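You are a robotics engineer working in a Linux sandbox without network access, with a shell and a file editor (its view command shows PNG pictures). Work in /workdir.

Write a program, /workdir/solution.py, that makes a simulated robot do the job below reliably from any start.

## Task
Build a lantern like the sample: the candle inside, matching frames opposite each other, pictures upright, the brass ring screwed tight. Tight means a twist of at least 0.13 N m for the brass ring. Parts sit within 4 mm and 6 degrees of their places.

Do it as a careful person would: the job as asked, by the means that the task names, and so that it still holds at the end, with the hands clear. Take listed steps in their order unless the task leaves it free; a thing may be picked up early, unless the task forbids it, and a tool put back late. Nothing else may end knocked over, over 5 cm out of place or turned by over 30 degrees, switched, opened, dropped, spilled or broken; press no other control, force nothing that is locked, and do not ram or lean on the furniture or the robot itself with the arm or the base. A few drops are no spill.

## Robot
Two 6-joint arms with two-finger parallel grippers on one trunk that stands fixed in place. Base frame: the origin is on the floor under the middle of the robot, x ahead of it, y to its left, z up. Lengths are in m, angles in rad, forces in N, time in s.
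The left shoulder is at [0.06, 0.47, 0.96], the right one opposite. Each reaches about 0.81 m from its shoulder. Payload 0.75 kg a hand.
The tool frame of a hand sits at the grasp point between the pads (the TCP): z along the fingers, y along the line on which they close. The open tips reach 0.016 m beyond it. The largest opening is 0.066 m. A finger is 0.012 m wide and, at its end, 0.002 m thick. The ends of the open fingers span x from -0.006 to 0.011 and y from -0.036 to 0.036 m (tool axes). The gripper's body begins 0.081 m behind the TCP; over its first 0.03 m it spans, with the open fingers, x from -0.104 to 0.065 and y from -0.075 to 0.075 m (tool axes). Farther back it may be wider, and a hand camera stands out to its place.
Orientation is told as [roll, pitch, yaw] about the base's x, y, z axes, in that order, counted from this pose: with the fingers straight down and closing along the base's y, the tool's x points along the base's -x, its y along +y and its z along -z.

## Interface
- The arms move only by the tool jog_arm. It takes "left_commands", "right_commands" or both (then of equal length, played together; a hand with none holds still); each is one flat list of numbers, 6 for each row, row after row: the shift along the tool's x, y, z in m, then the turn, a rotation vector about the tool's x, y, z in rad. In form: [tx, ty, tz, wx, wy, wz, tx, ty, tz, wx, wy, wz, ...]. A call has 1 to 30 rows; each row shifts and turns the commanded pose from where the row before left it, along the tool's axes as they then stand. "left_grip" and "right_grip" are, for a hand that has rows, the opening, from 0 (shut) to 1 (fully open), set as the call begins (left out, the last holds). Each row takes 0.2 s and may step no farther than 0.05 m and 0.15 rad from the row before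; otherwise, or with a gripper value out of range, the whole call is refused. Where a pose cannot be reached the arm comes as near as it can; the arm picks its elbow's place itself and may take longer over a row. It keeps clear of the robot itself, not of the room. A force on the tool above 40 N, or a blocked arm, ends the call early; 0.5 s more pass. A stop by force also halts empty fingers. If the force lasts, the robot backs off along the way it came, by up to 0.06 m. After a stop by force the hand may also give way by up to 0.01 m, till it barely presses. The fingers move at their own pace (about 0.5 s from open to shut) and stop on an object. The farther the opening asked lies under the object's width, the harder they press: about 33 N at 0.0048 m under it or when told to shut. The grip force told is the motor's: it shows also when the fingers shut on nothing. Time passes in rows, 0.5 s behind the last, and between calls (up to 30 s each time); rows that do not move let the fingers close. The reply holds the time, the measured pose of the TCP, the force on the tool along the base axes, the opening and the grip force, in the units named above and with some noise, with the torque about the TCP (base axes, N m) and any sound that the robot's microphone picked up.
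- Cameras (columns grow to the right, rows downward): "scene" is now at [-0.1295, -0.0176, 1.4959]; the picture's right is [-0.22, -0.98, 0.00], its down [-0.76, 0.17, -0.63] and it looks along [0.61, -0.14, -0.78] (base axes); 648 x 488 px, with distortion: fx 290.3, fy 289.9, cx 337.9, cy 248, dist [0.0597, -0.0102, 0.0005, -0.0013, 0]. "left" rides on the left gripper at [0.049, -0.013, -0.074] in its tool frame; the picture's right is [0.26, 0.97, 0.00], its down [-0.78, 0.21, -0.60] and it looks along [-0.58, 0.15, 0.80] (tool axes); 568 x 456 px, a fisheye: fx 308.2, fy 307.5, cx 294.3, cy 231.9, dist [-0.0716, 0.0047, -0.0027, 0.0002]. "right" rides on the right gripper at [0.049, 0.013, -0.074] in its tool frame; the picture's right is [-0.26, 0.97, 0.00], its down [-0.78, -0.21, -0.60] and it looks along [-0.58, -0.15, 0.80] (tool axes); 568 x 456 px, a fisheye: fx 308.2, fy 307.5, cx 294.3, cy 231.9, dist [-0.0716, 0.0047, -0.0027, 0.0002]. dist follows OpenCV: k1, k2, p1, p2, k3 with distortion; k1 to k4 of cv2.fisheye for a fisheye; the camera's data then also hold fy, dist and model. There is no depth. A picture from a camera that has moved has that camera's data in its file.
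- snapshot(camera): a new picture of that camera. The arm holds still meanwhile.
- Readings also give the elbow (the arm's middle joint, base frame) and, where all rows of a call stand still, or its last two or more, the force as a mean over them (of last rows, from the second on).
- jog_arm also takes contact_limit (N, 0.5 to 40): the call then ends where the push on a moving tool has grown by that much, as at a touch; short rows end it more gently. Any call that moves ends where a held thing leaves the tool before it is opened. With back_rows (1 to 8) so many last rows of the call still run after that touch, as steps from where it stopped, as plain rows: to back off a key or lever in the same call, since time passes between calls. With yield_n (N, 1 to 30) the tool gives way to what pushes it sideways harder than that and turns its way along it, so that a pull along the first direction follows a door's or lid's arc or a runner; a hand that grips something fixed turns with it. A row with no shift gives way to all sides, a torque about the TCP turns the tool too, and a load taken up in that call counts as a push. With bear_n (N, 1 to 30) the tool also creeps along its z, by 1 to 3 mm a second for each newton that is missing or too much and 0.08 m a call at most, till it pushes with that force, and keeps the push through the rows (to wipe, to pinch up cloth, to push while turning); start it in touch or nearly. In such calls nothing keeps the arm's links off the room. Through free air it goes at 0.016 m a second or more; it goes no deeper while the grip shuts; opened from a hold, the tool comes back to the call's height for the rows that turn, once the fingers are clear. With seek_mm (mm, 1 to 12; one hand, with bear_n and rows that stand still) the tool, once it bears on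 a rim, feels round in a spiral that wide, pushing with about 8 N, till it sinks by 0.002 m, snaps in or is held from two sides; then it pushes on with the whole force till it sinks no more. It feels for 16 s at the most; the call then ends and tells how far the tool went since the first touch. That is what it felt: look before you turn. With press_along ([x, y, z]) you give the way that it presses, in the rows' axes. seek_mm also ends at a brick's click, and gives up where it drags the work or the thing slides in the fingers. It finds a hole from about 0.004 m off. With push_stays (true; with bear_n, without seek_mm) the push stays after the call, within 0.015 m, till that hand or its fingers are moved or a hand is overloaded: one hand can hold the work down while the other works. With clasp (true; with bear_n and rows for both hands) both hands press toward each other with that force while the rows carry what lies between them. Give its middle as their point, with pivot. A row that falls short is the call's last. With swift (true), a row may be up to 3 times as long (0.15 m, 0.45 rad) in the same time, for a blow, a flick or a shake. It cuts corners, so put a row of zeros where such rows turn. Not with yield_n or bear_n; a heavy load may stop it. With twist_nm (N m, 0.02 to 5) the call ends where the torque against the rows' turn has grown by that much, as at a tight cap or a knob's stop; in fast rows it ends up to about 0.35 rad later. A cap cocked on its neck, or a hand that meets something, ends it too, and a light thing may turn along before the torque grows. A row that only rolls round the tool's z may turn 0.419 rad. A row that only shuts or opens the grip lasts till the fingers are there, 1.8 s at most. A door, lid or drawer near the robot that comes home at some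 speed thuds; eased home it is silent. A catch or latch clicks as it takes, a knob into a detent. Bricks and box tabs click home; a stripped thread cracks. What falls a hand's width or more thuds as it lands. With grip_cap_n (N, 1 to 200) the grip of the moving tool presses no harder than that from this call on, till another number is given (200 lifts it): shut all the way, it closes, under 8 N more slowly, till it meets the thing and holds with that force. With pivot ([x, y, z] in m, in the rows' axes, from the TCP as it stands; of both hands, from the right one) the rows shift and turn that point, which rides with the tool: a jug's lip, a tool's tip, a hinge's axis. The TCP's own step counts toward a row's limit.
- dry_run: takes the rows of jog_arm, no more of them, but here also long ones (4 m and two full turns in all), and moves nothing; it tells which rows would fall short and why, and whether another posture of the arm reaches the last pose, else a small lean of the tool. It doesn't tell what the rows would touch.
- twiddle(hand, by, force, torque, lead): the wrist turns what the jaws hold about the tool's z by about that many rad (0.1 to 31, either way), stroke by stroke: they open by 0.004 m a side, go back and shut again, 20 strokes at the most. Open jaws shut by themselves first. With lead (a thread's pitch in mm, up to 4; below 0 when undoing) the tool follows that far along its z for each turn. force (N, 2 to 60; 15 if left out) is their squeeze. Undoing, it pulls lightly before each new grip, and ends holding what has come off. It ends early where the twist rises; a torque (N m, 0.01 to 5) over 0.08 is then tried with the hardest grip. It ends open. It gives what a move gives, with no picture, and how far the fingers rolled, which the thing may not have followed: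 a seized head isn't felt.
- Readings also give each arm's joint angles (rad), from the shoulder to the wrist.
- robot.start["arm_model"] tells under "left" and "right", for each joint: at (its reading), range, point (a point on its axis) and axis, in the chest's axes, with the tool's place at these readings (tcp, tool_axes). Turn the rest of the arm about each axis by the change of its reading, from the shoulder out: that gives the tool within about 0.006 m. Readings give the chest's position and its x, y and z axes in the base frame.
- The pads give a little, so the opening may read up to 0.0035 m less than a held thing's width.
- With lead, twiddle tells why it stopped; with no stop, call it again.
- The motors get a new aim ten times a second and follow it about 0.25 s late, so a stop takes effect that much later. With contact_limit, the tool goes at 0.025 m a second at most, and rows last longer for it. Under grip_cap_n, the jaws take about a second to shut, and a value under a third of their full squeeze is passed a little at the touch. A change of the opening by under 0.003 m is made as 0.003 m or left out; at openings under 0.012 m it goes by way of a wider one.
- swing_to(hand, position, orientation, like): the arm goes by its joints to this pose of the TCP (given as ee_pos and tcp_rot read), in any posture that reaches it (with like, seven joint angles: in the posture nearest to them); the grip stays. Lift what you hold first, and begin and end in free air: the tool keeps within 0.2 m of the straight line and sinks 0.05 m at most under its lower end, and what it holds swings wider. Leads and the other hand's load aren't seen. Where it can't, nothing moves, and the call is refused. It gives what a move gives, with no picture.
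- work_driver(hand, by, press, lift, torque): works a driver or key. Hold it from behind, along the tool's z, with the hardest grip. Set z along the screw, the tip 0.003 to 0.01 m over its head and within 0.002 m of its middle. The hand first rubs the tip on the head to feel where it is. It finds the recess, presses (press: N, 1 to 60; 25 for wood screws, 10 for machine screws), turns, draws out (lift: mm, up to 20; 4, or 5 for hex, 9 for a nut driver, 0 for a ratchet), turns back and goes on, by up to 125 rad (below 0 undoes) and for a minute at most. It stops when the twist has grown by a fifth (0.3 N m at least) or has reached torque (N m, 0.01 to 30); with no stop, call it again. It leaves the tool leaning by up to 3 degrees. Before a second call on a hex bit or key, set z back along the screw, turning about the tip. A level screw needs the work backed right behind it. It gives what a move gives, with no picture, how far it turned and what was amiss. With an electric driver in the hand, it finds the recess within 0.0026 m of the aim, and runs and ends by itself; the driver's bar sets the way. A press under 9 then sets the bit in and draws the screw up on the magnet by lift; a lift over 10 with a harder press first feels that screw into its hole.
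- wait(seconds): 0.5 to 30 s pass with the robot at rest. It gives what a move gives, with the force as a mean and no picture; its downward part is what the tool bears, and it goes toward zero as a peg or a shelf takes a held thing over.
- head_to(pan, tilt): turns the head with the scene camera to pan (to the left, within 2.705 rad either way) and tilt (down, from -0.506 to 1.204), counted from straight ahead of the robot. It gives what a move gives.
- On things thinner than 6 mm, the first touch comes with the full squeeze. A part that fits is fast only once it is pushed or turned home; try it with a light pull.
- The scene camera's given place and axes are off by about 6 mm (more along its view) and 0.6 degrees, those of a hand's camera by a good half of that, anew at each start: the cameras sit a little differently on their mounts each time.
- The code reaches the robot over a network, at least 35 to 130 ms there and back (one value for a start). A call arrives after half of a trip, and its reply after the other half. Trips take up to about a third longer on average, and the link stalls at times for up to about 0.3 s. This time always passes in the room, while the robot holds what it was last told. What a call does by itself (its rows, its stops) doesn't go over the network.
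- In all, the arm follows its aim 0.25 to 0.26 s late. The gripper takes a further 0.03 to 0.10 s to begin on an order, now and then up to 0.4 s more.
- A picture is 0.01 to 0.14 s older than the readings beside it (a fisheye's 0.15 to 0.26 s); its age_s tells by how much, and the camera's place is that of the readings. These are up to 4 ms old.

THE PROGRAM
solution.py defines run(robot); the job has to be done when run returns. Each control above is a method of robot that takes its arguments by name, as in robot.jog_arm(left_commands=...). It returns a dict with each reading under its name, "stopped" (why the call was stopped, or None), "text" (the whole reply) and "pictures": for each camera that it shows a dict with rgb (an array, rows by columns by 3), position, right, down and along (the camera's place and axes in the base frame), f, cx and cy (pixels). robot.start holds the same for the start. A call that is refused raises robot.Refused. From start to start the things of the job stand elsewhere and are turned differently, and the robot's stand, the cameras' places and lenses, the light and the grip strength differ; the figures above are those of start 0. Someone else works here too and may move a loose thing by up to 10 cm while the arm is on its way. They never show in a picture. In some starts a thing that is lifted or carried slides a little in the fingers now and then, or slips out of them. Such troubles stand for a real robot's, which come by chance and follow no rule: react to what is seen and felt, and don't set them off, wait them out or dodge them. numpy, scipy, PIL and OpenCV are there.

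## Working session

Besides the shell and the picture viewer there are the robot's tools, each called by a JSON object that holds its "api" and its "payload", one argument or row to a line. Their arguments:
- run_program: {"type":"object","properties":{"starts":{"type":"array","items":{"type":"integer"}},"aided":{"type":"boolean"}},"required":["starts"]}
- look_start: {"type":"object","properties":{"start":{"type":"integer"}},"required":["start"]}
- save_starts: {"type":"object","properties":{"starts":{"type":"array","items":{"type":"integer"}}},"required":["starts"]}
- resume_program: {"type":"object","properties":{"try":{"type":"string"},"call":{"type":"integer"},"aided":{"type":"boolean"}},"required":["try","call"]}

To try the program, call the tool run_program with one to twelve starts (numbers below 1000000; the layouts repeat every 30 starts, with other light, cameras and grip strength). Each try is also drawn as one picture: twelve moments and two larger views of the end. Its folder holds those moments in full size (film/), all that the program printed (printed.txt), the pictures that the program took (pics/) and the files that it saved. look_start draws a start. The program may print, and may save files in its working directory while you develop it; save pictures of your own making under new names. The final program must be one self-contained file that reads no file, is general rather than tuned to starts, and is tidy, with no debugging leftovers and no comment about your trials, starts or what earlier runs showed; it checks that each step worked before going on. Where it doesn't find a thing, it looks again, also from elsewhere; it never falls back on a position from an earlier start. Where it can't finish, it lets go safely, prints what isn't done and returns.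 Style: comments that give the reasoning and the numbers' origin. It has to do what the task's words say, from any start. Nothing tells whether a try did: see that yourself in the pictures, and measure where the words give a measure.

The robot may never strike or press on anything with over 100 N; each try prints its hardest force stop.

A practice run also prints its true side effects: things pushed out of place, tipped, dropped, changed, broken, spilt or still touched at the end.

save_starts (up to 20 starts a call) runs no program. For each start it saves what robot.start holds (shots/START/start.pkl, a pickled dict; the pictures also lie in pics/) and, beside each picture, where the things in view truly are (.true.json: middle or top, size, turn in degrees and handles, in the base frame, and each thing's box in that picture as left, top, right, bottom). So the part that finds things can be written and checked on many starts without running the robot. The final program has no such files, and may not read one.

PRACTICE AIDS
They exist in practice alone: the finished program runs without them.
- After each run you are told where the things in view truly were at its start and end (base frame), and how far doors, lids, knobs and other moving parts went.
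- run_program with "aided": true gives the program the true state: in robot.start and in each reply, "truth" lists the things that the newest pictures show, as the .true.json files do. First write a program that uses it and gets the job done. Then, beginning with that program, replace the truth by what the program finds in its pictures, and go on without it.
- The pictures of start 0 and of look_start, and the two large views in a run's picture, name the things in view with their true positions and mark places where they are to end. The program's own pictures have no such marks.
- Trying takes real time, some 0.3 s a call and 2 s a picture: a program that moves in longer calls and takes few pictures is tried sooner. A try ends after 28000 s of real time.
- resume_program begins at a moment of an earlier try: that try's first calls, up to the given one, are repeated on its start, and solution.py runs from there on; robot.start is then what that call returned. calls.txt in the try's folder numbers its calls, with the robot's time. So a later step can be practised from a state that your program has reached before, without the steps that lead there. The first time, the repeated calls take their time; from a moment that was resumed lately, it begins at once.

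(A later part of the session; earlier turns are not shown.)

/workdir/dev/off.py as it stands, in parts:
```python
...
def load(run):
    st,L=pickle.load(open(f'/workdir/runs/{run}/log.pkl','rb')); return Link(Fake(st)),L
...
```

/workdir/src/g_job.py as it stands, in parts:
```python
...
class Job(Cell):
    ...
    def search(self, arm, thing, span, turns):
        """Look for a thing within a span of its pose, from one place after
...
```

```bash
cd /workdir && ls runs | tail -8; sed -n '/press/,$p' runs/016_start30/notes.txt | cut -c1-210 | grep -v "sight" | head -90
```

```text
014_start28
014_start7
015_start30
015_start39
016_start30
016_start31
016_start32
016_start37
[158] press [-0.03 -0.19  5.24] [ 0.08 -0.56  5.23] [ 2.   0.7 16. ]
[159] turn 0 1 5 0.15 [   -1.42     0.54     4.97     2.67    -5.06 -1049.6 ] lag -2.0 [8.2 1.6 2.7] [-0.08  0.18  0.07] 0.0048
[160] turn 0 2 5 0.15 [   -0.63     0.16     4.88     5.57    -3.77 -2090.96] lag 3.8 [8.3 3.  1.1] [-0.14  0.22  0.1 ] 0.0048
[161] turn 0 3 5 0.15 [   -0.49    -0.55     4.8      8.73   -11.62 -3139.9 ] lag 2.1 [9.6 0.8 0.4] [0.04 0.08 0.  ] 0.0048
[167]    rel [    0.96     0.13     4.56    38.13     5.52 -2725.34] roof [-0.99 -0.41 -0.45  0.7  -4.49 -4.97]
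[171] press [-0.89 -0.51  5.21] [-0.85 -0.53  5.2 ] [ 3.2  0.4 18.2]
[172] turn 1 1 5 0.15 [   -1.4      0.18     4.98     1.45    -4.54 -1052.21] lag -4.7 [5.8 1.4 5.6] [-0.01  0.11  0.04] 0.0048
[173] turn 1 2 5 0.15 [   -1.59    -0.02     4.85     2.99    -4.89 -2092.91] lag 1.8 [5.5 0.5 5.2] [-0.04  0.25  0.05] 0.0048
[174] turn 1 3 5 0.15 [   -0.75     0.02     4.52    10.12    -4.23 -3137.18] lag 4.5 [8.4 0.7 3.6] [-0.03  0.22 -0.01] 0.0048
[180]    rel [    0.64     0.09     4.04    13.28    -1.54 -2695.89] roof [ 1.18  0.94 -0.01  1.5   1.49 -9.32]
[184] press [-0.57 -0.33  4.71] [-0.56 -0.33  4.82] [ 4.1  0.6 17.6]
[185] turn 2 1 5 0.15 [   -0.3      0.84     4.52     4.91    -6.11 -1048.61] lag -0.8 [ 3.6  1.8 -0.2] [ 0.04 -0.2  -0.01] 0.0048
[186] turn 2 2 5 0.15 [    0.66     0.58     4.48     6.05    -5.22 -2092.22] lag 2.6 [7.6 3.2 4.3] [0.01 0.13 0.01] 0.0048
[187] turn 2 3 5 0.15 [   0.8    -0.34    4.23  -17.88   12.4  3140.95] lag -0.2 [7.1 0.1 0.7] [0.08 0.   0.02] 0.0048
[193]    rel [    0.74     0.12     3.69    18.78     6.6  -2715.14] roof [-1.28 -1.38  0.19 -1.69 -2.45 -2.5 ]
[197] press [-0.27 -0.44  4.01] [-0.17 -0.49  4.11] [ 3.4  0.6 18.1]
[198] turn 3 1 5 0.15 [   -1.3     -0.42     3.96    -1.4     -6.68 -1048.68] lag -1.2 [ 3.  -0.4  2.7] [-0.09 -0.2   0.09] 0.0048
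[199] turn 3 2 5 0.15 [   -1.78    -0.5      3.73    -0.14    -2.26 -2096.68] lag -2.1 [ 3.9 -0.9  4.1] [-0.05  0.23  0.03] 0.0048
[200] turn 3 3 5 0.15 [    0.45     0.91     3.34    13.93    -4.06 -3138.56] lag 3.0 [7.5 2.1 3. ] [0.02 0.2  0.  ] 0.0048
[206]    rel [    0.74     0.1      3.09     7.22     0.41 -2675.74] roof [  2.75   1.59   0.02   0.2    1.16 -15.11]
[210] press [0.19 0.43 4.19] [0.24 0.41 4.28] [ 3.1  1.1 19.1]
[211] turn 4 1 5 0.15 [    0.79     2.07     3.9      3.08   -10.57 -1050.95] lag -3.0 [6.4 2.4 5.1] [-0.08  0.15  0.1 ] 0.0051
[212] turn 4 2 5 0.15 [    1.02     1.31     3.71     9.91   -14.47 -2100.99] lag -5.5 [7.8 3.2 3.1] [0.04 0.18 0.01] 0.0051
[213] turn 4 3 5 0.15 [    1.48    -0.29     3.25    18.19   -10.79 -3138.62] lag 3.2 [9.2 0.4 1.7] [-0.03  0.16  0.  ] 0.0048
[219]    rel [    0.71     0.08     2.63    11.68     0.2  -2661.76] roof [-2.94 -0.71 -0.05 -0.14  0.27 -9.35]
[223] press [0.41 0.23 2.98] [0.55 0.17 2.98] [ 3.8 -1.  18.8]
[224] turn 5 1 5 0.15 [   -1.27    -0.26     2.81    -7.14    -8.47 -1048.15] lag -0.9 [5.5 1.  4.4] [-0.03  0.19  0.13] 0.0048
[225] turn 5 2 5 0.15 [   -1.86    -0.09     2.6      0.45    -5.85 -2095.84] lag -1.1 [3.  0.3 5.9] [-0.04  0.27  0.08] 0.0048
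[226] turn 5 3 5 0.15 [    0.29     1.67     2.08     5.69    -8.47 -3132.43] lag 9.5 [6.7 1.9 3.3] [-0.03  0.22  0.07] 0.0048
[232]    rel [    0.75     0.16     2.03    23.65     5.44 -2672.16] roof [  3.25   1.15  -0.05   0.26   0.83 -25.44]
[236] press [0.69 0.32 2.99] [0.78 0.28 2.99] [ 2.8 -0.6 20.5]
[237] turn 6 1 5 0.15 [    1.15     2.09     2.78    -0.27    -6.15 -1053.05] lag -5.5 [6.  1.8 4.7] [0.04 0.12 0.01] 0.0048
[238] turn 6 2 5 0.15 [    2.2      1.11     2.38     8.34   -12.9  -2100.85] lag -5.5 [7.5 3.9 3.2] [0.08 0.07 0.01] 0.0048
[239] turn 6 3 5 0.15 [    2.44     0.02     2.24    21.43   -13.23 -3139.2 ] lag 2.7 [10.2  0.4  1.9] [-0.05  0.15  0.01] 0.0048
[245]    rel [    0.57     0.12     1.67     3.93     1.31 -2643.26] roof [-2.26 -0.88  0.08 -0.55 -1.22 -6.66]
[249] press [1.18 0.65 2.38] [1.32 0.61 2.29] [ 2.9  2.2 20.7]
[250] turn 7 1 5 0.15 [   -0.3     -0.5      1.87    -2.76   -10.16 -1049.26] lag -1.7 [ 4.8 -0.8  6.2] [-0.06  0.02  0.1 ] 0.0048
[251] turn 7 2 5 0.15 [   -0.62    -0.24     1.79    -1.36    -7.96 -2096.17] lag -1.3 [ 2.3 -0.4  7.2] [-0.07  0.24  0.03] 0.0048
[252] turn 7 3 5 0.15 [    1.44     1.46     1.6     16.61   -14.05 -3129.24] lag 12.7 [6.6 1.7 4. ] [-0.04  0.21  0.2 ] 0.0051
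[258]    rel [    0.76     0.28     1.17    36.54    13.05 -2598.23] roof [  2.32   1.89  -0.06   0.71   2.   -59.16]
[262] press [2.24 0.19 1.49] [2.29 0.17 1.61] [ 3.4  1.2 19. ]
[263] turn 8 1 5 0.15 [   1.3     1.5     1.28   -5.93  -12.28 -994.14] lag 53.2 [7.3 2.3 5. ] [-0.33  0.14  0.79] 0.0069
[264]   !! jog_arm ["right joints allow a turn about the tool's z of: [2.094, -3.84]", 'stopped in row 4 (right hand): the torque grew by the amount asked; the commanded pose is now the measured one']
[264] turn 8 2 5 0.15 [    0.87     2.9      1.24   -10.2    -19.83 -1150.33] lag 0.0 [-0.2  1.2  2.1] [-0.26  0.1   0.52] 0.008
[264] time_s: 442.9
left_ee_pos: [0.352, -0.1917, 0.9336]
left_tcp_rot: [-0.199, -0.901, -1.079]
left_ft_force: [0.9, 0.2, 0.3]
left_ft_torque: [-0.02, -0.02, 0.02]
left_gripper_width: 0.066
left_finger_force: 0.1
left_joint angles: [1.107, 0.897, 0.0, 0.827, 0.349, 0.541, -0.286]
left_elbow: [0.1821, 0.2
[270]    rel [  -2.89    2.82   -3.24  -29.83  -52.83 -278.76] roof [ -1.48   1.09   3.06  37.6   18.37 -71.69]
[274] press [-4.06 -2.2   7.09] [-4.01 -2.06  7.08] [ 1.6 -1.5 12.5]
[276] turn 9 1 8 0.2 [   -3.6      0.61     6.54    -3.26     9.65 -1028.41] lag 18.1 [-7.7 -4.8 11.5] [ 0.23 -0.42  0.76] 0.0198
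[277]   !! jog_arm ["right joints allow a turn about the tool's z of: [4.189, -1.92]", 'stopped in row 7 (right hand): the held thing left the tool; the commanded pose is now the measured one']
[277] turn 9 2 8 0.2 [   -0.9      2.82    -0.15     4.95    -1.08 -1239.23] lag -0.0 [ 1.   1.1 -0.9] [-0.04  0.    0.  ] 0.0
[277] time_s: 468.0
left_ee_pos: [0.352, -0.1917, 0.9335]
left_tcp_rot: [-0.199, -0.901, -1.079]
left_ft_force: [1.0, 1.1, 0.0]
left_ft_torque: [0.02, 0.03, 0.0]
left_gripper_width: 0.066
left_finger_force: 0.0
left_joint angles: [1.107, 0.897, 0.0, 0.827, 0.349, 0.541, -0.286]
left_elbow: [0.1821, 0.227,
[283]    rel [   0.47    1.09   -5.47  -40.52    2.59 1646.05] roof [  -1.08   -2.03    4.     -6.01   -6.54 -119.94]
[287] press [ 0.22 -3.9   2.78] [-2.44  1.48 -3.04] [ 0.7 -0.9  5. ]
[289] turn 10 1 12 0.3 [   -1.3      2.22    -3.12     6.72     4.72 -1041.1 ] lag 6.2 [-4.6 -0.5  2.1] [-0.09  0.14  0.06] 0.0
[291] turn 10 2 12 0.3 [   -1.33     2.75    -2.88     8.56     8.21 -2095.82] lag -1.8 [ 8.5  2.4 -1.3] [-0.06  0.16  0.04] 0.0
[293] turn 10 3 12 0.3 [   -1.58     2.7     -2.33    -5.47     7.8  -3140.65] lag 0.6 [ 7.4  1.2 -2.6] [0.01 0.16 0.02] 0.0
[299]    rel [    7.02     1.79     2.64    34.21    -9.91 -1237.17] roof [ -3.65   2.7   -0.55  -5.81 -10.14 -69.82]
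[303] press [ 2.44 -3.25  8.94] [-1.51 -0.36  2.31] [7.  1.2 8.4]
[305] turn 11 1 12 0.3 [   -3.43     0.93    -0.       5.06     2.42 -1043.9 ] lag 3.4 [-4.4 -2.2  2.7] [-0.02  0.11  0.11] 0.0
[307] turn 11 2 12 0.3 [   -2.37     2.02    -0.85     7.46     6.71 -2097.46] lag -3.3 [ 6.1  0.1 -2.2] [ 0.03 -0.01 -0.01] 0.0
[309] turn 11 3 12 0.3 [   -1.92     2.73     0.6     -3.17     9.03 -3140.95] lag 0.2 [ 7.6  1.8 -2.6] [ 0.02  0.19 -0.02] 0.0
[315]    rel [    7.85     6.09     5.64    64.04   -21.73 -1181.93] roof [  -0.79   -5.6     1.52  -32.64   23.36 -243.49]
[319] press [ 0.85 -4.16 10.42] [-3.51  2.93  0.27] [ 2.4 -0.3  3.7]
[321] turn 12 1 12 0.3 [   -3.21     1.92     0.07     7.       9.07 -1047.23] lag -0.1 [-7.9 -1.4  0.5] [ 0.01 -0.16  0.08] 0.0
[323] turn 12 2 12 0.3 [   -3.6      2.79     0.95     9.18    13.07 -2095.27] lag -1.5 [ 5.2  1.6 -3.1] [0.01 0.01 0.03] 0.0
[325] turn 12 3 12 0.3 [   -3.07     2.06     1.99    -3.15    13.06 -3131.91] lag 9.0 [ 7.   2.1 -2.4] [ 0.02  0.05 -0.01] 0.0
[331]    rel [    7.68     7.       2.13    57.73   -11.47 -1186.31] roof [ 0.53 -2.89  2.46 -3.44 -4.58 17.88]
[335] press [-0.13 -3.76 12.83] [-2.86  3.11  1.87] [-1.   0.6  1.7]
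[337] turn 13 1 12 0.3 [   -4.11     1.88     2.28     5.23     6.39 -1049.31] lag -2.2 [-4.9 -1.3  0.9] [ 0.08  0.02 -0.03] 0.0
[339] turn 13 2 12 0.3 [   -4.29     1.67     2.56    10.37    10.57 -2098.29] lag -4.4 [ 7.8  1.2 -1.7] [ 0.03  0.1  -0.04] 0.0
[341] turn 13 3 12 0.3 [   -4.12     3.       3.32     0.59     9.02 -3135.13] lag 6.0 [ 5.8  1.2 -3.3] [0.04 0.   0.02] 0.0
[347]    rel [    8.03     9.76     3.33    66.7    -13.99 -1156.19] roof [ -1.56  -3.53   0.39  -4.25   4.87 -35.87]
[351] press [-1.07 -3.96 13.81] [-4.26  2.12  3.16] [-1.9  0.3  1.1]
[353] turn 14 1 12 0.3 [   -4.1      2.02     4.11     9.57     8.26 -1046.66] lag 0.6 [-5.9 -1.3  0.2] [ 0.05 -0.18  0.01] 0.0
```

View /workdir/start0/pics/000_scene.png

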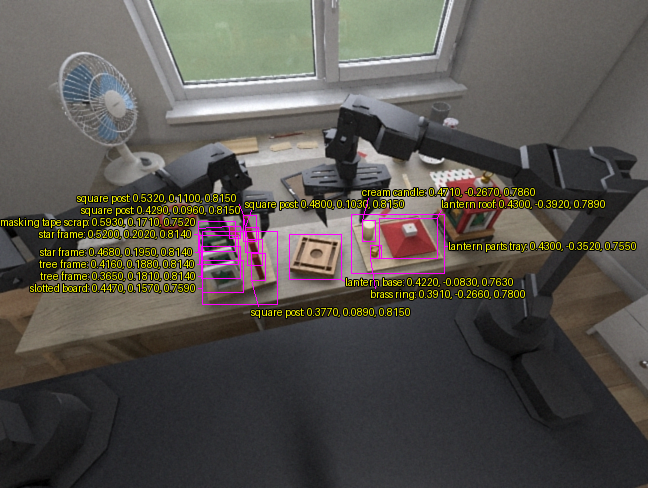

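```bash
cd /workdir && for s in 37 32; do echo == $s; sed -n '/press/,$p' runs/016_start$s/notes.txt | grep -E "^\[[0-9]+\] +(turn|rel|press|!!)" | cut -c1-190 | awk -v s=$s '{ if (s==37 && NR>=31 && NR<=56) print; if (s==32 && NR>=34 && NR<=66) print}'; done
```

```text
== 37
[248] press [ 2.61 -2.34  2.86] [ 2.65 -2.33  2.75] [ 0.3  1.2 14.2]
[249] turn 6 1 5 0.15 [    3.19    -2.25     2.75     4.31    -1.72 -1041.61] lag 5.5 [-2.1 -1.3  6.9] [-0.02  0.11  0.03] 0.0048
[250] turn 6 2 5 0.15 [    3.39    -2.49     2.58     4.68     2.43 -2089.94] lag 4.5 [-3.8 -1.8  5.7] [ 0.01 -0.02  0.01] 0.0048
[251] turn 6 3 5 0.15 [    3.22    -2.93     2.39    -0.12     4.17 -3133.58] lag 8.0 [-4.6 -0.6  6.6] [ 0.02 -0.02  0.06] 0.0048
[257]    rel [    0.27    -0.07     1.13    18.44     3.81 -2730.06] roof [ 0.67 -0.52  0.28 -0.71  4.35 -1.56]
[261] press [ 2.72 -2.61  3.65] [ 2.73 -2.61  3.54] [ 2.5  0.3 12.8]
[262] turn 7 1 5 0.15 [    3.41    -2.41     3.58    -0.46    -3.12 -1040.18] lag 7.0 [-6.6 -0.2  6.4] [ 0.04 -0.12  0.07] 0.0048
[263] turn 7 2 5 0.15 [    3.94    -2.62     3.3      2.09    -0.03 -2088.93] lag 5.5 [-3.  -0.7  4.9] [-0.11  0.02  0.06] 0.0048
[264]   !! jog_arm ["right joints allow a turn about the tool's z of: [0.0, -5.934]", 'stopped in row 15 (right hand): the torque grew by the amount asked; the commanded pose is now the meas
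[264] turn 7 3 5 0.15 [    3.99    -3.09     3.08     3.27     3.97 -3105.62] lag -0.0 [ 0.8 -0.2  4.6] [-0.11  0.05  0.05] 0.0048
[270]    rel [    0.21     0.07     1.14   -18.73     3.61 -2628.94] roof [  0.41  -0.75  -0.43   0.81  -0.77 -28.56]
[274] press [ 3.61 -2.24  7.04] [ 3.65 -2.32  6.95] [ 4.3 -0.8 18.4]
[276] turn 8 1 8 0.2 [   4.68    0.09    6.13   -5.09  -17.97 -975.53] lag 71.5 [-1.8  0.1  9.2] [-0.23  0.19  0.82] 0.0041
[277]   !! jog_arm ["right joints allow a turn about the tool's z of: [1.571, -4.363]", 'stopped in row 23 (right hand): the torque grew by the amount asked; the commanded pose is now the me
[277] turn 8 2 8 0.2 [    5.14     1.72     6.17     0.53   -19.18 -1590.5 ] lag 0.0 [1.9 0.4 3.1] [-0.02  0.09  0.63] 0.0129
[283]    rel [    2.37     5.73     7.87   -38.38     3.5  -1113.55] roof [-3.43  0.56 -0.52  4.32 -9.44 -7.52]
[287] press [-0.64 -2.51  4.44] [ 1.4   2.78 -3.62] [ 2.  -0.8  2.9]
[289] turn 9 1 12 0.3 [    0.45     4.54    -3.49     8.05     8.49 -1077.3 ] lag -30.1 [ 5.3 -0.7 -3.6] [-0.05  0.13  0.  ] 0.0
[291] turn 9 2 12 0.3 [    1.24     5.15    -2.71    11.2      9.98 -2127.34] lag -32.9 [ 2.6 -0.5 -2.7] [ 0.06 -0.14  0.02] 0.0
[293] turn 9 3 12 0.3 [  -0.12    2.02   -2.74    2.38   -7.84 3109.36] lag -32.1 [-4.8 -2.1  0.3] [ 0.09 -0.16 -0.05] 0.0
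[299]    rel [    1.8      2.87     9.13   -20.7      0.18 -1093.66] roof [-1.    1.82 -2.05  1.64  3.7  21.07]
[303] press [-1.16 -3.82  4.87] [ 1.89  4.26 -3.18] [0.7 0.2 2.1]
[305] turn 10 1 12 0.3 [    1.34     3.84    -4.1      8.22     6.22 -1079.62] lag -32.5 [ 3.7  0.5 -3.8] [ 0.04 -0.13 -0.02] 0.0
[307] turn 10 2 12 0.3 [    1.69     5.53    -3.19    11.45    15.51 -2129.19] lag -34.7 [ 3.5  1.9 -2.2] [-0.04  0.08  0.03] 0.0
[309] turn 10 3 12 0.3 [   0.74    1.08   -3.     -5.68   -6.69 3109.55] lag -32.0 [-3.3 -0.2  0.5] [-0.01 -0.03  0.02] 0.0
[315]    rel [    5.4      0.18     9.64     6.01   -33.53 -1287.43] roof [  1.12   1.56  -0.66   8.    10.41 140.57]
== 32
[295] turn 6 3 8 0.2 [  -4.94   -0.01   -2.34   10.59  -19.7  3112.97] lag -28.3 [-5.9 -3.5  8. ] [0.06 0.1  0.02] 0.0223
[301]    rel [   -0.37    -0.88    -0.52    27.35    -1.8  -1654.67] roof [-1.45 -3.04 -0.02  2.48 -5.51 -3.84]
[305] press [-3.31 -2.6   0.56] [-3.16 -2.63 -0.04] [ 1.4  1.3 16.4]
[307] turn 7 1 8 0.2 [   -3.75    -0.59    -0.72    -1.72    -0.59 -1069.65] lag -22.4 [ 3.5 -0.3  1.1] [ 0.06 -0.26 -0.02] 0.0223
[309] turn 7 2 8 0.2 [   -3.31    -0.5     -1.66    -0.3      7.36 -2118.4 ] lag -23.8 [-5.7 -2.4  8.2] [-0.05 -0.21  0.09] 0.0223
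[311] turn 7 3 8 0.2 [  -3.12   -1.08   -2.03   -3.67  -10.54 3122.15] lag -19.2 [-3.1 -1.4  6.9] [ 0.01 -0.25  0.06] 0.0223
[317]    rel [   -0.35     0.05     0.59     3.08     8.32 -1405.49] roof [-1.48 -1.12 -0.12 -0.39  0.52  2.4 ]
[321] press [-4.67 -1.01 -0.01] [-4.83 -0.91 -0.94] [-1.4 -1.9 15. ]
[323] turn 8 1 8 0.2 [   -4.54     0.41    -1.61    -1.93     3.75 -1066.25] lag -18.9 [ 1.3 -1.1  0.6] [ 0.13 -0.19  0.06] 0.0223
[325] turn 8 2 8 0.2 [   -2.61     1.21    -4.37     3.04    16.76 -2097.96] lag -3.2 [-5.9  0.2  3.3] [ 0.44 -0.36  0.39] 0.0235
[327] turn 8 3 8 0.2 [   -3.09     4.77    -6.39    -7.89    38.19 -3137.85] lag 4.1 [-7.1 -0.4  3.9] [-0.06 -0.16  0.42] 0.0273
[333]    rel [   -1.52     2.41     0.56   -44.11    15.26 -1432.6 ] roof [  -2.42   -0.89   -0.55   24.25   -3.32 -419.1 ]
[337] press [-2.93  0.81 -3.56] [-3.35  1.56 -5.95] [0.8 1.4 3.7]
[339] turn 9 1 8 0.2 [   -5.16    16.17    -7.33    34.09    42.51 -1053.54] lag -6.3 [-17.5   1.6   7.3] [ 0.33 -0.1   0.27] 0.0193
[340]   !! jog_arm ["right joints allow a turn about the tool's z of: [2.967, -2.967]", 'stopped in row 6 (right hand): the torque grew by the amount asked; the commanded pose is now the mea
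[340] turn 9 2 8 0.2 [   -5.24    19.16    -7.66    46.21    59.28 -1186.83] lag -0.0 [-5.2  0.1  8.4] [ 0.   -0.14 -0.11] 0.0176
[346]    rel [ -4.62  -7.54  -6.64 -46.21  51.65 840.96] roof [  -7.9     2.75    0.9   -21.47   -2.33 -268.33]
```

```bash
cd /workdir && python3 - <<'E'
import pickle
st,L=pickle.load(open('runs/016_start30/log.pkl','rb'))
for n,k,r,s in L[255:272]:
    if n=='snapshot':
        for t in r.get('truth',[]):
            if 'ring' in t['name'] or 'roof' in t['name'] or 'tray' in t['name']: print(t)
        print()
print([k for k in L[256][2].keys()])
E
ls runs/016_start30; cat runs/016_start30/printed.txt | tail -30 | cut -c1-400
```

```text
{'name': 'lantern roof', 'centre': [0.432, -0.389, 0.789], 'size': [0.146, 0.146, 0.066], 'yaw': -98.0, 'tilt': 0, 'foot_top_z': [0.756, 0.822]}
{'name': 'brass ring', 'centre': [0.432, -0.389, 0.838], 'size': [0.038, 0.024, 0.048], 'yaw': -156.0, 'tilt': 0, 'foot_top_z': [0.814, 0.862]}
{'name': 'lantern parts tray', 'centre': [0.431, -0.351, 0.755], 'size': [0.25, 0.2, 0.01], 'yaw': -91.0, 'tilt': 0, 'foot_top_z': [0.75, 0.76]}
{'name': 'stirring stick', 'centre': [0.7, -0.505, 0.751], 'size': [0.15, 0.018, 0.002], 'yaw': -8.0, 'tilt': 0, 'foot_top_z': [0.75, 0.752]}

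{'name': 'lantern roof', 'centre': [0.432, -0.389, 0.789], 'size': [0.146, 0.146, 0.066], 'yaw': -98.0, 'tilt': 0, 'foot_top_z': [0.756, 0.822]}
{'name': 'brass ring', 'centre': [0.432, -0.389, 0.838], 'size': [0.038, 0.024, 0.048], 'yaw': -156.0, 'tilt': 0, 'foot_top_z': [0.814, 0.862]}
{'name': 'lantern parts tray', 'centre': [0.431, -0.351, 0.755], 'size': [0.25, 0.2, 0.01], 'yaw': -91.0, 'tilt': 0, 'foot_top_z': [0.75, 0.76]}
{'name': 'stirring stick', 'centre': [0.7, -0.505, 0.751], 'size': [0.15, 0.018, 0.002], 'yaw': -8.0, 'tilt': 0, 'foot_top_z': [0.75, 0.752]}

{'name': 'lantern roof', 'centre': [0.428, -0.387, 0.789], 'size': [0.146, 0.146, 0.066], 'yaw': -143.0, 'tilt': 0, 'foot_top_z': [0.756, 0.822]}
{'name': 'brass ring', 'centre': [0.428, -0.387, 0.838], 'size': [0.038, 0.024, 0.048], 'yaw': 151.0, 'tilt': 0, 'foot_top_z': [0.814, 0.862]}
{'name': 'lantern parts tray', 'centre': [0.438, -0.364, 0.755], 'size': [0.25, 0.2, 0.01], 'yaw': -113.0, 'tilt': 0, 'foot_top_z': [0.75, 0.76]}
{'name': 'stirring stick', 'centre': [0.7, -0.505, 0.751], 'size': [0.15, 0.018, 0.002], 'yaw': -8.0, 'tilt': 0, 'foot_top_z': [0.75, 0.752]}

{'name': 'lantern roof', 'centre': [0.428, -0.387, 0.789], 'size': [0.146, 0.146, 0.066], 'yaw': -143.0, 'tilt': 0, 'foot_top_z': [0.756, 0.822]}
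{'name': 'brass ring', 'centre': [0.428, -0.387, 0.838], 'size': [0.038, 0.024, 0.048], 'yaw': 151.0, 'tilt': 0, 'foot_top_z': [0.814, 0.862]}
{'name': 'lantern parts tray', 'centre': [0.438, -0.364, 0.755], 'size': [0.25, 0.2, 0.01], 'yaw': -113.0, 'tilt': 0, 'foot_top_z': [0.75, 0.76]}
{'name': 'stirring stick', 'centre': [0.7, -0.505, 0.751], 'size': [0.15, 0.018, 0.002], 'yaw': -8.0, 'tilt': 0, 'foot_top_z': [0.75, 0.752]}

['stopped', 'text', 'time_s', 'left_ee_pos', 'left_tcp_rot', 'left_ft_force', 'left_mean force', 'left_ft_torque', 'left_gripper_width', 'left_finger_force', 'left_joint angles', 'left_elbow', 'right_ee_pos', 'right_tcp_rot', 'right_ft_force', 'right_mean force', 'right_ft_torque', 'right_gripper_width', 'right_finger_force', 'right_joint angles', 'right_elbow', 'chest position', 'chest axes', 'head pan, tilt', 'truth', 'pictures']
calls.txt
film
film.png
log.pkl
notes.txt
pics
printed.txt
solution.py
```

```bash
cd /workdir && head -60 runs/015_start30/notes.txt | cut -c1-170; echo; head -50 runs/016_start31/notes.txt | cut -c1-170
```

```text
[5] first 0.9617765064706436 [ 0.43 -0.1   0.75]
[8] calib 0.96
[11] calib 0.91
[14] calib 0.82
[17] calib 0.9
[20] calib 0.96
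[24] calib 0.96
[27] search roof 0.93 [ 436.04 -386.1   756.92]
[30] search sample 0.8 [ 447.35 -588.2   898.26]
[33] search candle 0.54 [ 477.18 -261.05  754.04]
[36] ring spot [ 396.97 -258.56  766.  ] 0.66
[42] ring 0.79 [ 396.48 -260.4   778.22] 0.3175102534656813
[46] measure ring 0.68 [  0.31   0.49   0.01   0.02   2.52 -19.29]
[49] take miss [-0.31 -0.53 -0.91  1.38 -3.36 -3.64]
[50] width 0.0051 32.7
[57] see 0.27 [ 2.98 -0.65  0.14 -8.33 -4.95 -0.54] 0.88 [ 0.29  0.03 -0.52  3.35  0.9  -2.29] rel [  -2.85    2.39   30.51    2.96   -9.25 2280.27]
[63] see 0.31 [-0.01 -0.39  0.7  -2.49 54.96 -1.28] 0.88 [-0.19  0.14  0.04 -0.43 -0.18  0.88] rel [  -0.03    0.06   16.63  -63.26   22.41 2276.54]
[65] hover [ 0.31  1.17 10.07  3.08 -3.58  0.23] [-0.9  0.8  5. ]
[66] down [ -1.99  -2.26   8.92 -11.74  11.67   4.97] [-0.7 -1.5 18.9]
[70] see 0.32 [ -0.2    0.19   1.06  10.3  -43.42   2.54] 0.88 [ 0.82 -0.24 -0.05  0.12 -0.61  2.26] rel [   2.8    -0.07    9.85   27.04  -24.81 2286.82]
[71] turn 0 1 [  -2.2    -2.36    8.43  -22.57    5.3  -523.65] lag 1.1 [3.5 0.1 9.4] [-0.08  0.24  0.12] 0.0048 -1.65
[72] turn 0 2 [   -3.5     -2.3      8.63   -27.55     2.15 -1045.21] lag 3.3 [ 4.2 -1.7  9.7] [-0.03  0.25  0.01] 0.0048 -1.12
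[73] turn 0 3 [   -4.53    -0.46     8.65   -26.66     0.45 -1572.52] lag -0.7 [ 3.6 -2.9 10.1] [-0.04  0.28  0.01] 0.0048 -0.57
[74] turn 0 4 [   -4.06    -0.27     8.47   -23.54    -8.6  -2095.05] lag -0.3 [ 1.6 -3.2  8.9] [-0.04  0.23 -0.01] 0.0048 -0.01
[75] turn 0 5 [   -3.43     0.11     8.49   -14.31    -9.14 -2611.39] lag 6.5 [-12.3  -6.1  14.5] [ 0.05 -0.03  0.03] 0.0048 0.55
[76] turn 0 6 [   -1.61    -0.98     8.44    -9.51   -15.52 -3140.9 ] lag 0.2 [-11.2  -4.8  14.7] [ 0.05 -0.05  0.02] 0.0048 1.11
[80] see 0.29 [-0.23  0.18  0.84 -2.72 14.79 -0.31] 0.83 [ 6.22  5.29 -0.23  1.28 -0.54 -5.88] rel [  -3.9    -5.33    9.51   12.18    1.83 -855.63]
[88] turn 1 1 [  -0.08   -0.72   -1.02   -3.6     0.02 -520.05] lag 3.7 [ 7.6  2.3 -3. ] [-0.06  0.19  0.04] 0.0 -1.64
[89] turn 1 2 [    0.53     0.08    -1.02    -1.38     3.12 -1041.1 ] lag 6.2 [ 8.7  0.6 -2.1] [0.02 0.16 0.03] 0.0 -1.11
[90] turn 1 3 [    0.32    -0.27    -2.12     0.23    -1.22 -1567.6 ] lag 3.1 [ 5.8 -0.2 -3.1] [ 0.04 -0.02 -0.02] 0.0 -0.56
[91] turn 1 4 [   -0.01     0.99    -0.59    -3.56    -2.09 -2092.82] lag 1.6 [ 4.2  0.7 -4. ] [ 0.12 -0.17 -0.03] 0.0 0.0
[92] turn 1 5 [   -0.29    -0.27    -0.46    -5.61    -6.58 -2613.84] lag 4.0 [-5.6 -0.6  0.9] [ 0.09 -0.1   0.  ] 0.0 0.56
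[93] turn 1 6 [   -0.11    -0.13    -0.54    -0.46    -6.47 -3135.56] lag 5.8 [-7.1 -2.1  0.5] [ 0.1  -0.15  0.  ] 0.0 1.12
[97] see 0.0 [-0.03 -0.   -0.01  0.   -0.07  0.  ] 0.81 [-0.04 -0.37  0.54 -8.73 -4.33  6.68] rel [   0.95    0.1    -0.86   12.08    1.96 -856.72]
[105] turn 2 1 [  -0.67   -0.14   -1.3    -4.9    -5.28 -523.77] lag 0.1 [ 7.8  1.3 -2.3] [-0.03  0.08  0.06] 0.0 -1.64
[106] turn 2 2 [    0.04     0.32    -1.08    -5.38     1.47 -1044.33] lag 3.1 [ 8.5  1.2 -2.6] [0.   0.18 0.  ] 0.0 -1.11
[107] turn 2 3 [   -0.36    -0.02    -1.71    -5.49    -0.89 -1566.73] lag 4.3 [ 7.2  1.2 -1.5] [ 0.    0.17 -0.02] 0.0 -0.56
[108] turn 2 4 [    0.65     0.59    -1.21    -0.74    -5.31 -2086.77] lag 7.5 [ 3.2 -0.1 -3. ] [ 0.06 -0.15  0.  ] 0.0 -0.01
[109] turn 2 5 [    0.07    -0.49    -0.5     -3.1     -5.74 -2609.98] lag 7.9 [-5.8 -1.7  0.6] [ 0.1  -0.15 -0.05] 0.0 0.56
[110] turn 2 6 [    0.4     -1.65    -0.26     3.23   -11.58 -3136.04] lag 5.1 [-7.3 -1.5  0. ] [ 0.05 -0.17  0.01] 0.0 1.11
[114] see 0.0 [-0.05 -0.   -0.01  0.   -0.11  0.  ] 0.78 [ 0.17  0.69 -0.22 10.27  0.64 -3.89] rel [   1.3     1.53   -0.12    6.12   -1.51 -853.39]
[122] turn 3 1 [  -0.67    0.25   -1.93   -3.91   -2.59 -527.66] lag -3.9 [ 4.1  0.9 -2.8] [ 0.05 -0.05  0.04] 0.0 -1.64
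[123] turn 3 2 [   -0.79     0.26    -2.67    -4.72     0.67 -1040.53] lag 6.9 [ 7.6  1.6 -1.6] [ 0.    0.2  -0.03] 0.0 -1.12
[124] turn 3 3 [   -0.52     0.45    -2.42    -2.25    -3.01 -1564.62] lag 6.2 [ 2.9  0.  -3.3] [ 0.05 -0.14  0.01] 0.0 -0.57
[125] turn 3 4 [   -0.41    -0.04    -2.19     0.13    -4.91 -2088.52] lag 5.7 [ 5.   2.1 -2.1] [-0.06  0.16  0.03] 0.0 -0.01
[126] turn 3 5 [   -0.42     0.23    -1.98    -2.22    -5.42 -2612.14] lag 5.7 [-5.9 -2.   0.1] [ 0.1  -0.15  0.02] 0.0 0.56
[127] turn 3 6 [   -0.35    -0.52    -1.45    -0.06    -6.11 -3135.23] lag 6.2 [-4.3 -1.9  0.7] [0.02 0.02 0.05] 0.0 1.11
[131] see 0.0 [ 0.03  0.    0.01 -0.    0.07 -0.  ] 0.81 [ -0.17  -0.57   0.36 -11.29  -0.82   6.07] rel [   1.29    0.14   -1.69   12.09    1.9  -856.77]
[139] turn 4 1 [  -1.35    0.39   -2.28   -4.28   -2.75 -523.25] lag 0.6 [ 4.8  1.1 -2. ] [ 0.04 -0.03  0.01] 0.0 -1.64
[140] turn 4 2 [   -1.1     -0.42    -2.42    -3.91    -2.36 -1043.68] lag 3.7 [ 5.8  1.7 -2. ] [-0.06  0.07  0.05] 0.0 -1.11
[141] turn 4 3 [   -0.4     -0.25    -2.27    -3.52    -4.57 -1563.6 ] lag 7.2 [ 7.2  1.4 -2.2] [-0.07  0.14  0.02] 0.0 -0.57
[142] turn 4 4 [   -0.75     0.18    -2.06    -0.55    -5.02 -2087.93] lag 6.3 [ 3.8  0.1 -3.3] [ 0.05 -0.12 -0.01] 0.0 -0.01
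[143] turn 4 5 [   -1.74    -0.65    -1.51    -3.3     -9.25 -2612.75] lag 5.0 [-6.5 -2.5  0.5] [ 0.1  -0.09 -0.01] 0.0 0.56
[144] turn 4 6 [   -1.3      0.02    -1.39     0.72   -10.1  -3139.54] lag 1.7 [-6.3 -2.1 -0.3] [ 0.09 -0.14  0.03] 0.0 1.12
[148] see 0.0 [-0.04 -0.   -0.01  0.   -0.09  0.  ] 0.79 [ 0.08  0.37 -0.55 10.77  1.95 -6.81] rel [   1.14   -0.48   -0.63    6.33   -4.29 -856.09]
[156] turn 5 1 [  -1.84   -0.04   -1.97   -6.5    -8.22 -518.26] lag 5.6 [ 7.7  1.6 -1.9] [-0.08  0.16  0.03] 0.0 -1.65
[157] turn 5 2 [   -1.4      0.34    -3.26    -3.07    -4.59 -1040.51] lag 6.7 [ 8.   0.9 -2.6] [ 0.05  0.07 -0.04] 0.0 -1.12
[158] turn 5 3 [   -0.94     1.2     -3.04    -3.62    -1.68 -1565.08] lag 5.8 [ 7.9  0.8 -2.5] [ 0.02  0.19 -0.01] 0.0 -0.57
[159] turn 5 4 [   -0.77     0.73    -2.68    -2.81    -6.44 -2092.27] lag 2.0 [ 4.5 -0.6 -3.4] [ 0.11 -0.17 -0.01] 0.0 -0.01
[160] turn 5 5 [   -1.41     0.3     -2.16    -3.3     -9.67 -2612.13] lag 5.6 [-5.8 -1.7  0.2] [ 0.06 -0.15 -0.03] 0.0 0.56

[5] first 0.87640144771825 [ 0.33 -0.08  0.75]
[8] calib 0.95
[11] calib 0.81
[14] calib 0.92
[17] calib 0.89
[20] calib 0.96
[23] calib 0.96
[26] rack 0.8532621147004583 [0.34 0.19 0.75]
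[30] first 0.8834071590156328 [ 0.34 -0.07  0.75]
[33] calib 0.95
[36] calib 0.89
[39] calib 0.83
[42] calib 0.88
[45] calib 0.95
[49] calib 0.95
[52] search roof 0.88 [ 342.44 -330.99  755.3 ]
[55] search sample 0.88 [ 400.45 -565.93  896.69]
[58] search candle 0.52 [ 391.98 -211.76  753.5 ]
[62] measure base 0.82 [-0.68  0.85 -0.17 -3.33  2.14 -0.04]
[65] take miss [ 0.05  0.67  7.43 -4.95  3.72  0.5 ]
[66] width 0.0 22.9
[71] measure base 0.09 [  2.11  -9.71  -1.39   3.09  -0.89 -48.27]
[71] ===== candle right tilt 0 0.0
[75] measure candle 0.59 [ 0.57  0.78 -2.12  1.49 14.29  0.  ]
[78] take miss [ 0.04  0.08 -0.86  0.45 -0.35 -0.13]
[79] width 0.0357 29.7
[80] lifted [ 0.18 -0.28 -0.68] [-0.1 -0.3 -5.9]
[86] sight 0.55 [-0.66  0.25  2.19  1.7   3.52  0.4 ] 0.19 [   3.08    8.32   12.44    4.28  -13.43 -200.21] [ -2.45   0.02 -23.54 -15.35   3.88   3.74]
[91] sight 0.53 [ 0.35  0.36  0.12  2.89 -5.82  0.09] 0.16 [ 0.68  0.12 -1.75 -7.17 -1.8  -7.46] [-0.16 -3.03  0.59 -2.77  6.21 -0.69]
[94] hover [-0.45  0.29  2.11  0.38  0.98 -0.66]
[95] try 0 [-1.19 -1.09 -4.23  0.06  3.42 -0.89]
[96] half [-1.57 -1.27 -6.18  0.4   5.15 -1.57]
[97] down [ -0.99  -1.33 -10.36   0.53   3.55  -1.7 ]
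[103] sight 0.36 [-5.19  0.02 -0.41  1.1  19.8   0.43] 0.25 [-0.81 -0.03  1.32  9.43  8.27  8.76] [ -4.55   0.62 -12.96  -4.55  -6.06  10.82]
[103] final [-4.84 -0.54 -1.68 -9.25 26.77 -8.44]
[107] ring spot [ 306.96 -203.79  766.  ] 0.81
[113] ring 0.83 [ 305.32 -205.32  762.45] 102.27091669105324
```

```bash
cd /workdir && cat dev/e10.py | head -30; tail -3 runs/016_start30/calls.txt | cut -c1-200; tail -2 runs/014_start7/calls.txt | cut -c1-200
```

```text
def run(robot):
    job=Job(robot); l,r=job.left,job.right
    try:
        for a in (l,r): a.swing(job.home(a))
        job.stock={}
        job.base=Body('base',BASE,standing((.42,-.04,TABLE),0))
        unknown=Body('unknown',Shape().solid(box(1,2,.7,.875,.7)),np.eye(4)); job.things=[unknown]
        job.calibrate(r)
        keep=Body('keep',Shape().solid(box(.6,.4,.7,1.01,.45,-.65)),np.eye(4)); job.things.append(keep)
        unknown.shape.solids_=unknown.shape.solids
        b=job.base.T[:3,3]
        roof=Body('roof',ROOF,standing((b[0],b[1]-.29,TRAY_FLOOR),0),LOOSE)
        rest=job.rest; job.rest=lambda *but: rest(*but) if not any(x in (roof,sample,candle) for x in but) else [t for t in rest(*but) if t not in (unknown,keep)]
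        sample=Body('sample',ROOF,None,LOOSE); candle=Body('candle',CANDLE,None,doubt(10,3,.7,.01))
        job.search(r,roof,.12,range(0,90,7))
        sample.T=standing((*(roof.T[:2,3]-[0,.21]),.897),0); job.search(r,sample,.12,range(0,90,7))
        sample.shape=Shape().add(ROOF,np.eye(4)).add(RING,shift(z=CAP_TOP)).solid(box(.14,.14,-.147,0))
        job.things=[job.base,roof,sample]; job.rest=rest
        candle.T=standing((*(roof.T[:2,3]+[.03,.125]),TRAY_FLOOR),0); job.search(r,candle,.12,[0]); job.things.append(candle)
        ring=job.ring=Body('ring',RING,standing((*(roof.T[:2,3]+[-.04,.125]),TRAY_FLOOR),0)); job.find_ring(); job.things.append(ring)
        ring.T=standing(ring.T[:3,3],heading(ring.T[:,0]))
        grip,ring.T,_=job.grasp_for(r,ring,[pointing((0,0,.030),0,0)],QUARTERS[::2],ring.T,.08,.03)
        job.take(r,ring,grip,.03)
        r.move(shift(z=.09)@r.goal,step=.01)
        def pose(h,yaw): return standing(carry(roof.T,(CAP_TOP+h)*Z),yaw)@inv(r.hold)
        yaw=max(np.arange(0,360,10)*DEG,key=lambda y: -abs(r.ik(pose(0,y))[5]+2.0))
        job.travel(r,pose(.03,yaw))
        job.travel(l,job.viewpoint(l,carry(roof.T,.07*Z),.25,heading(roof.T[:3,3]-l.shoulder),70*DEG,0,r.bodies(r.goal)))
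        def see():
            v=job.snapshot(r,FIXED); job.snapshot(l); ring.T=r.tool()@r.hold; ring.doubt=IN_HAND; was=ring.T,roof.T
414 805.5 s jog_arm
415 806.6 s wait
416 806.6 s snapshot
391 547.3 s wait
392 547.3 s snapshot
```

```bash
cd /workdir
python3 - <<'E'
import re,glob,collections,numpy as np
D=collections.defaultdict(list)
for f in glob.glob('runs/014_*/notes.txt')+glob.glob('runs/016_start3[27]/notes.txt'):
    cur=None
    for l in open(f):
        w=l.split()
        if len(w)<2: continue
        if w[1]=='=====': cur=w[2] if w[2] not in('white','green') else w[2]
        if w[1]=='measure':
            m=re.search(r'measure ([a-z ]+) ([\d.]+)',l); D['measure',m[1]].append(float(m[2]))
        if w[1]=='rack': D['rack',''].append(float(w[2]))
        if w[1]=='sight':
            m=re.search(r'sight ([\d.]+) \[.*?\] ([\d.]+)',l); D['sight part',cur].append(float(m[1])); D['sight seat',cur].append(float(m[2]))
        if w[1]=='width': D['width',cur].append(float(w[2])*1e3)
for k,v in sorted(D.items(),key=str): print(k,len(v),np.percentile(v,[0,10,50,100]).round(2))
E
sed -n '/===== white/,+16p' runs/014_start7/notes.txt | head -34 | cut -c1-200
```

```text
[244] ===== white frame left tilt 0 0.0
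[249] rack 0.88 324
[249] measure white frame 0.97 112 [ 0.82  0.81 -0.5   7.05 -5.98  0.1 ]
[252] take miss [-0.19 -1.08  0.12 -1.38  4.35 -3.02]
[253] width 0.0081 33.5
[254] lifted [-0.98  0.94 -2.17] [-1.2  1.2 -4.6]
[260] sight 0.8 237 [ 0.26 -0.3   2.06  2.19 -4.72  9.49] 0.88 620 [ 0.92  0.46 -0.48  3.01  0.54 -0.97] [-0.57 -2.42 -0.52 -9.11 -0.72  1.  ]
[268] sight 0.7 271 [-1.24 -0.13  2.79 14.04  1.    0.12] 0.87 503 [-0.89 -0.38  0.5   2.45  2.81 -0.98] [-0.75 -0.23 -1.26 -4.62 -0.95  6.71]
[271] hover [-0.18 -0.27  3.21 -1.94  0.25 -2.18]
[272] try 0 [-0.72  0.48 -4.59  5.53 -1.48 -1.99]
[273] half [-0.09 -0.07 -7.49  4.43 -2.27  0.39]
[274] down [ 0.73 -3.94 -7.42 -6.39 -8.82  3.2 ]
[279] sight 0.77 258 [ 1.93 -0.23  2.91 -0.33  7.77 -3.12] 0.84 488 [-0.02  0.23  0.46  2.21 13.99 -3.04] [-2.74  2.19  0.39  2.79 -1.09 20.38]
[282] hover [-1.12  0.93  3.67  1.21  2.29  2.25]
[283] try 1 [ 0.45  1.91 -4.71  9.64  1.65 -2.86]
[284] half [ 0.76  1.22 -7.6   9.01  1.32 -3.03]
[285] down [ 1.12 -3.19 -7.79 -4.23 -5.66 -2.77]
[311] ===== white frame right tilt 40 -0.028
[316] rack 0.82 290
[316] measure white frame 0.83 112 [ 1.36 -0.96  2.43  2.53  4.96 -6.1 ]
[319] take miss [-0.28  1.07 -0.37 -4.04 -2.87 -2.63]
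[320] width 0.0107 32.6
[321] lifted [-1.42 -0.14 -3.86] [ 1.5  1.5 -3.8]
[327] sight 0.83 308 [-2.62  1.07  0.47 11.13  7.83  4.  ] 0.74 369 [ -1.74   1.4    1.8  -19.62   2.91  -8.29] [ 2.73 -0.13 -6.07 -7.52 -9.88 -2.09]
[335] sight 0.83 245 [-0.57 -0.11 -0.38 -2.01 -2.53  5.03] 0.75 411 [-0.27 -0.23  0.11 14.46  4.05  8.49] [ 0.14  1.16 -2.31  1.02 -1.15 -3.58]
[338] hover [-0.17  0.39  3.22  1.52 -0.34  0.9 ]
[339] try 0 [ 0.2   0.86 -3.79  2.18  0.94  2.65]
[340] half [ 0.3   0.5  -7.53  2.79  1.02  1.36]
[341] down [  1.9    0.95 -10.32   6.63  -3.23   1.65]
[347] sight 0.83 242 [  1.23   0.18   0.44  10.32 -11.27   3.12] 0.65 441 [ 1.34  0.81 -0.68  7.67 -6.05  2.07] [-3.29  6.02 -1.59 14.01  8.19  7.68]
[347] final [-0.12 -0.51  1.51  2.65 -5.21  1.06]
[347] ===== green frame left tilt 10 0.0
[352] rack 0.91 112
[352] measure green frame 0.91 112 [-1.43 -1.76 -0.16 -0.15  8.6  15.33]Traceback (most recent call last):
  File "<stdin>", line 13, in <module>
TypeError: 'NoneType' object is not subscriptable
```

```bash
cd /workdir && python3 - <<'E'
import re,glob,collections,numpy as np
D=collections.defaultdict(list)
for f in glob.glob('runs/014_*/notes.txt')+glob.glob('runs/016_start3[27]/notes.txt'):
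    cur=None
    for l in open(f):
        w=l.split()
        if len(w)<2: continue
        if w[1]=='=====': cur=w[2]
        if w[1]=='measure':
            m=re.search(r'measure ([a-z ]+) ([\d.]+)',l); D['measure',m[1]].append(float(m[2]))
        if w[1]=='rack': D['rack',''].append(float(w[2]))
        if w[1]=='sight':
            m=re.search(r'sight ([\d.]+) .*?\] ([\d.]+)',l); D['sight part',cur].append(float(m[1])); D['sight seat',cur].append(float(m[2]))
        if w[1]=='width': D['width',cur].append(float(w[2])*1e3)
for k,v in sorted(D.items(),key=str): print(k,len(v),np.percentile(v,[0,10,50,100]).round(2))
E
grep -h "final" runs/014_*/notes.txt | cut -c1-100 | awk '{print}' | head -34
```

```text
('measure', 'base') 12 [0.82 0.82 0.9  0.98]
('measure', 'candle') 2 [0.56 0.57 0.58 0.61]
('measure', 'green frame') 8 [0.84 0.85 0.89 0.94]
('measure', 'post') 16 [0.98 0.98 1.   1.  ]
('measure', 'ring') 5 [0.55 0.58 0.63 0.8 ]
('measure', 'white frame') 8 [0.76 0.81 0.86 0.97]
('rack', '') 38 [0.74 0.78 0.83 1.  ]
('sight part', 'candle') 6 [0.37 0.39 0.44 0.61]
('sight part', 'green') 33 [0.52 0.58 0.66 0.88]
('sight part', 'post') 50 [0.83 0.88 0.96 1.  ]
('sight part', 'ring') 34 [0.06 0.08 0.49 0.67]
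('sight part', 'white') 37 [0.64 0.7  0.78 0.92]
('sight seat', 'candle') 6 [0.87 0.88 0.9  0.92]
('sight seat', 'green') 33 [0.63 0.64 0.87 0.93]
('sight seat', 'post') 50 [0.81 0.83 0.87 0.95]
('sight seat', 'ring') 34 [0.19 0.25 0.83 0.93]
('sight seat', 'white') 37 [0.63 0.7  0.8  0.91]
('width', 'candle') 2 [35.9  35.94 36.1  36.3 ]
('width', 'green') 8 [8.   8.07 8.55 9.3 ]
('width', 'post') 16 [14.7 14.7 14.8 15. ]
('width', 'ring') 5 [ 4.8  11.76 23.1  29.8 ]
('width', 'white') 8 [ 8.    8.07  8.5  10.9 ]
('width', None) 6 [23.6  23.65 23.7  24.1 ]
[106] final [ 0.04  0.16  0.04 -7.58 -1.25  3.15]
[140] final [ 0.08 -0.25  1.09 -4.88 -0.04  6.17]
[183] final [-0.69 -0.34  0.34  0.96  9.24  4.26]
[218] final [-1.33 -0.11  1.13 -0.    6.67  1.32]
[254] final [ 0.7   0.32  0.59  0.24 -4.99 -2.03]
[329] final [ 1.16  2.38  1.23 26.67 -7.94 -2.53]
[401] final [  0.86  -2.04   1.56 -21.6   -7.7    6.46]
[437] final [-0.75 -0.37  0.64  0.06  8.59  7.32]
[105] final [ 0.18  0.53  0.35 -5.55  2.28 -3.08]
[139] final [-0.18 -0.09 -0.35  0.02  1.05 -4.29]
[173] final [-0.28  0.05  0.7   2.93 10.87 -2.  ]
[207] final [-0.52 -0.61  0.57 -4.71 12.22 -3.22]
[243] final [ 1.51 -0.03  0.29 -0.51 -6.82 -0.55]
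[288] final [ 0.97  1.61  0.13 15.64  2.24 -4.53]
[324] final [-0.41 -0.68  4.   -7.34  9.86  7.52]
[360] final [  1.46  -0.26   0.66  -1.08 -14.21  13.53]
[107] final [ 0.7   0.16  0.71 -1.6  -4.14  3.2 ]
[141] final [ 0.54 -0.05  0.39 -3.99 -3.5   0.02]
[184] final [ 0.75  0.25  0.36  8.68 -5.41 -1.31]
[218] final [-0.14 -0.18  0.51 -0.02  1.22 -6.75]
[299] final [ 0.12  0.58  1.05 10.95 10.15 -1.5 ]
[344] final [ 0.6   2.73  1.17 27.11  2.07 -0.18]
[380] final [ 0.5  -0.34  4.   -8.38 21.53  9.17]
[446] final [ -1.54  -0.1    4.09   6.88 -28.4   10.96]
[106] final [ 0.06 -0.02  0.08 -1.99 -5.77 -0.91]
[140] final [-0.18 -0.45  0.32 -3.6  -4.92 -2.61]
[174] final [ 0.2   0.1   0.05  1.68  3.79 -1.24]
[208] final [-0.91  0.13  0.57 -4.77  3.03  7.12]
[244] final [-3.28  3.05  1.03 31.16 23.25  5.63]
[311] final [  1.68   3.38   1.02  36.32 -12.86  -6.01]
[347] final [-0.12 -0.51  1.51  2.65 -5.21  1.06]
[392] final [-3.46  1.87  1.42 24.14 21.68  4.02]
```

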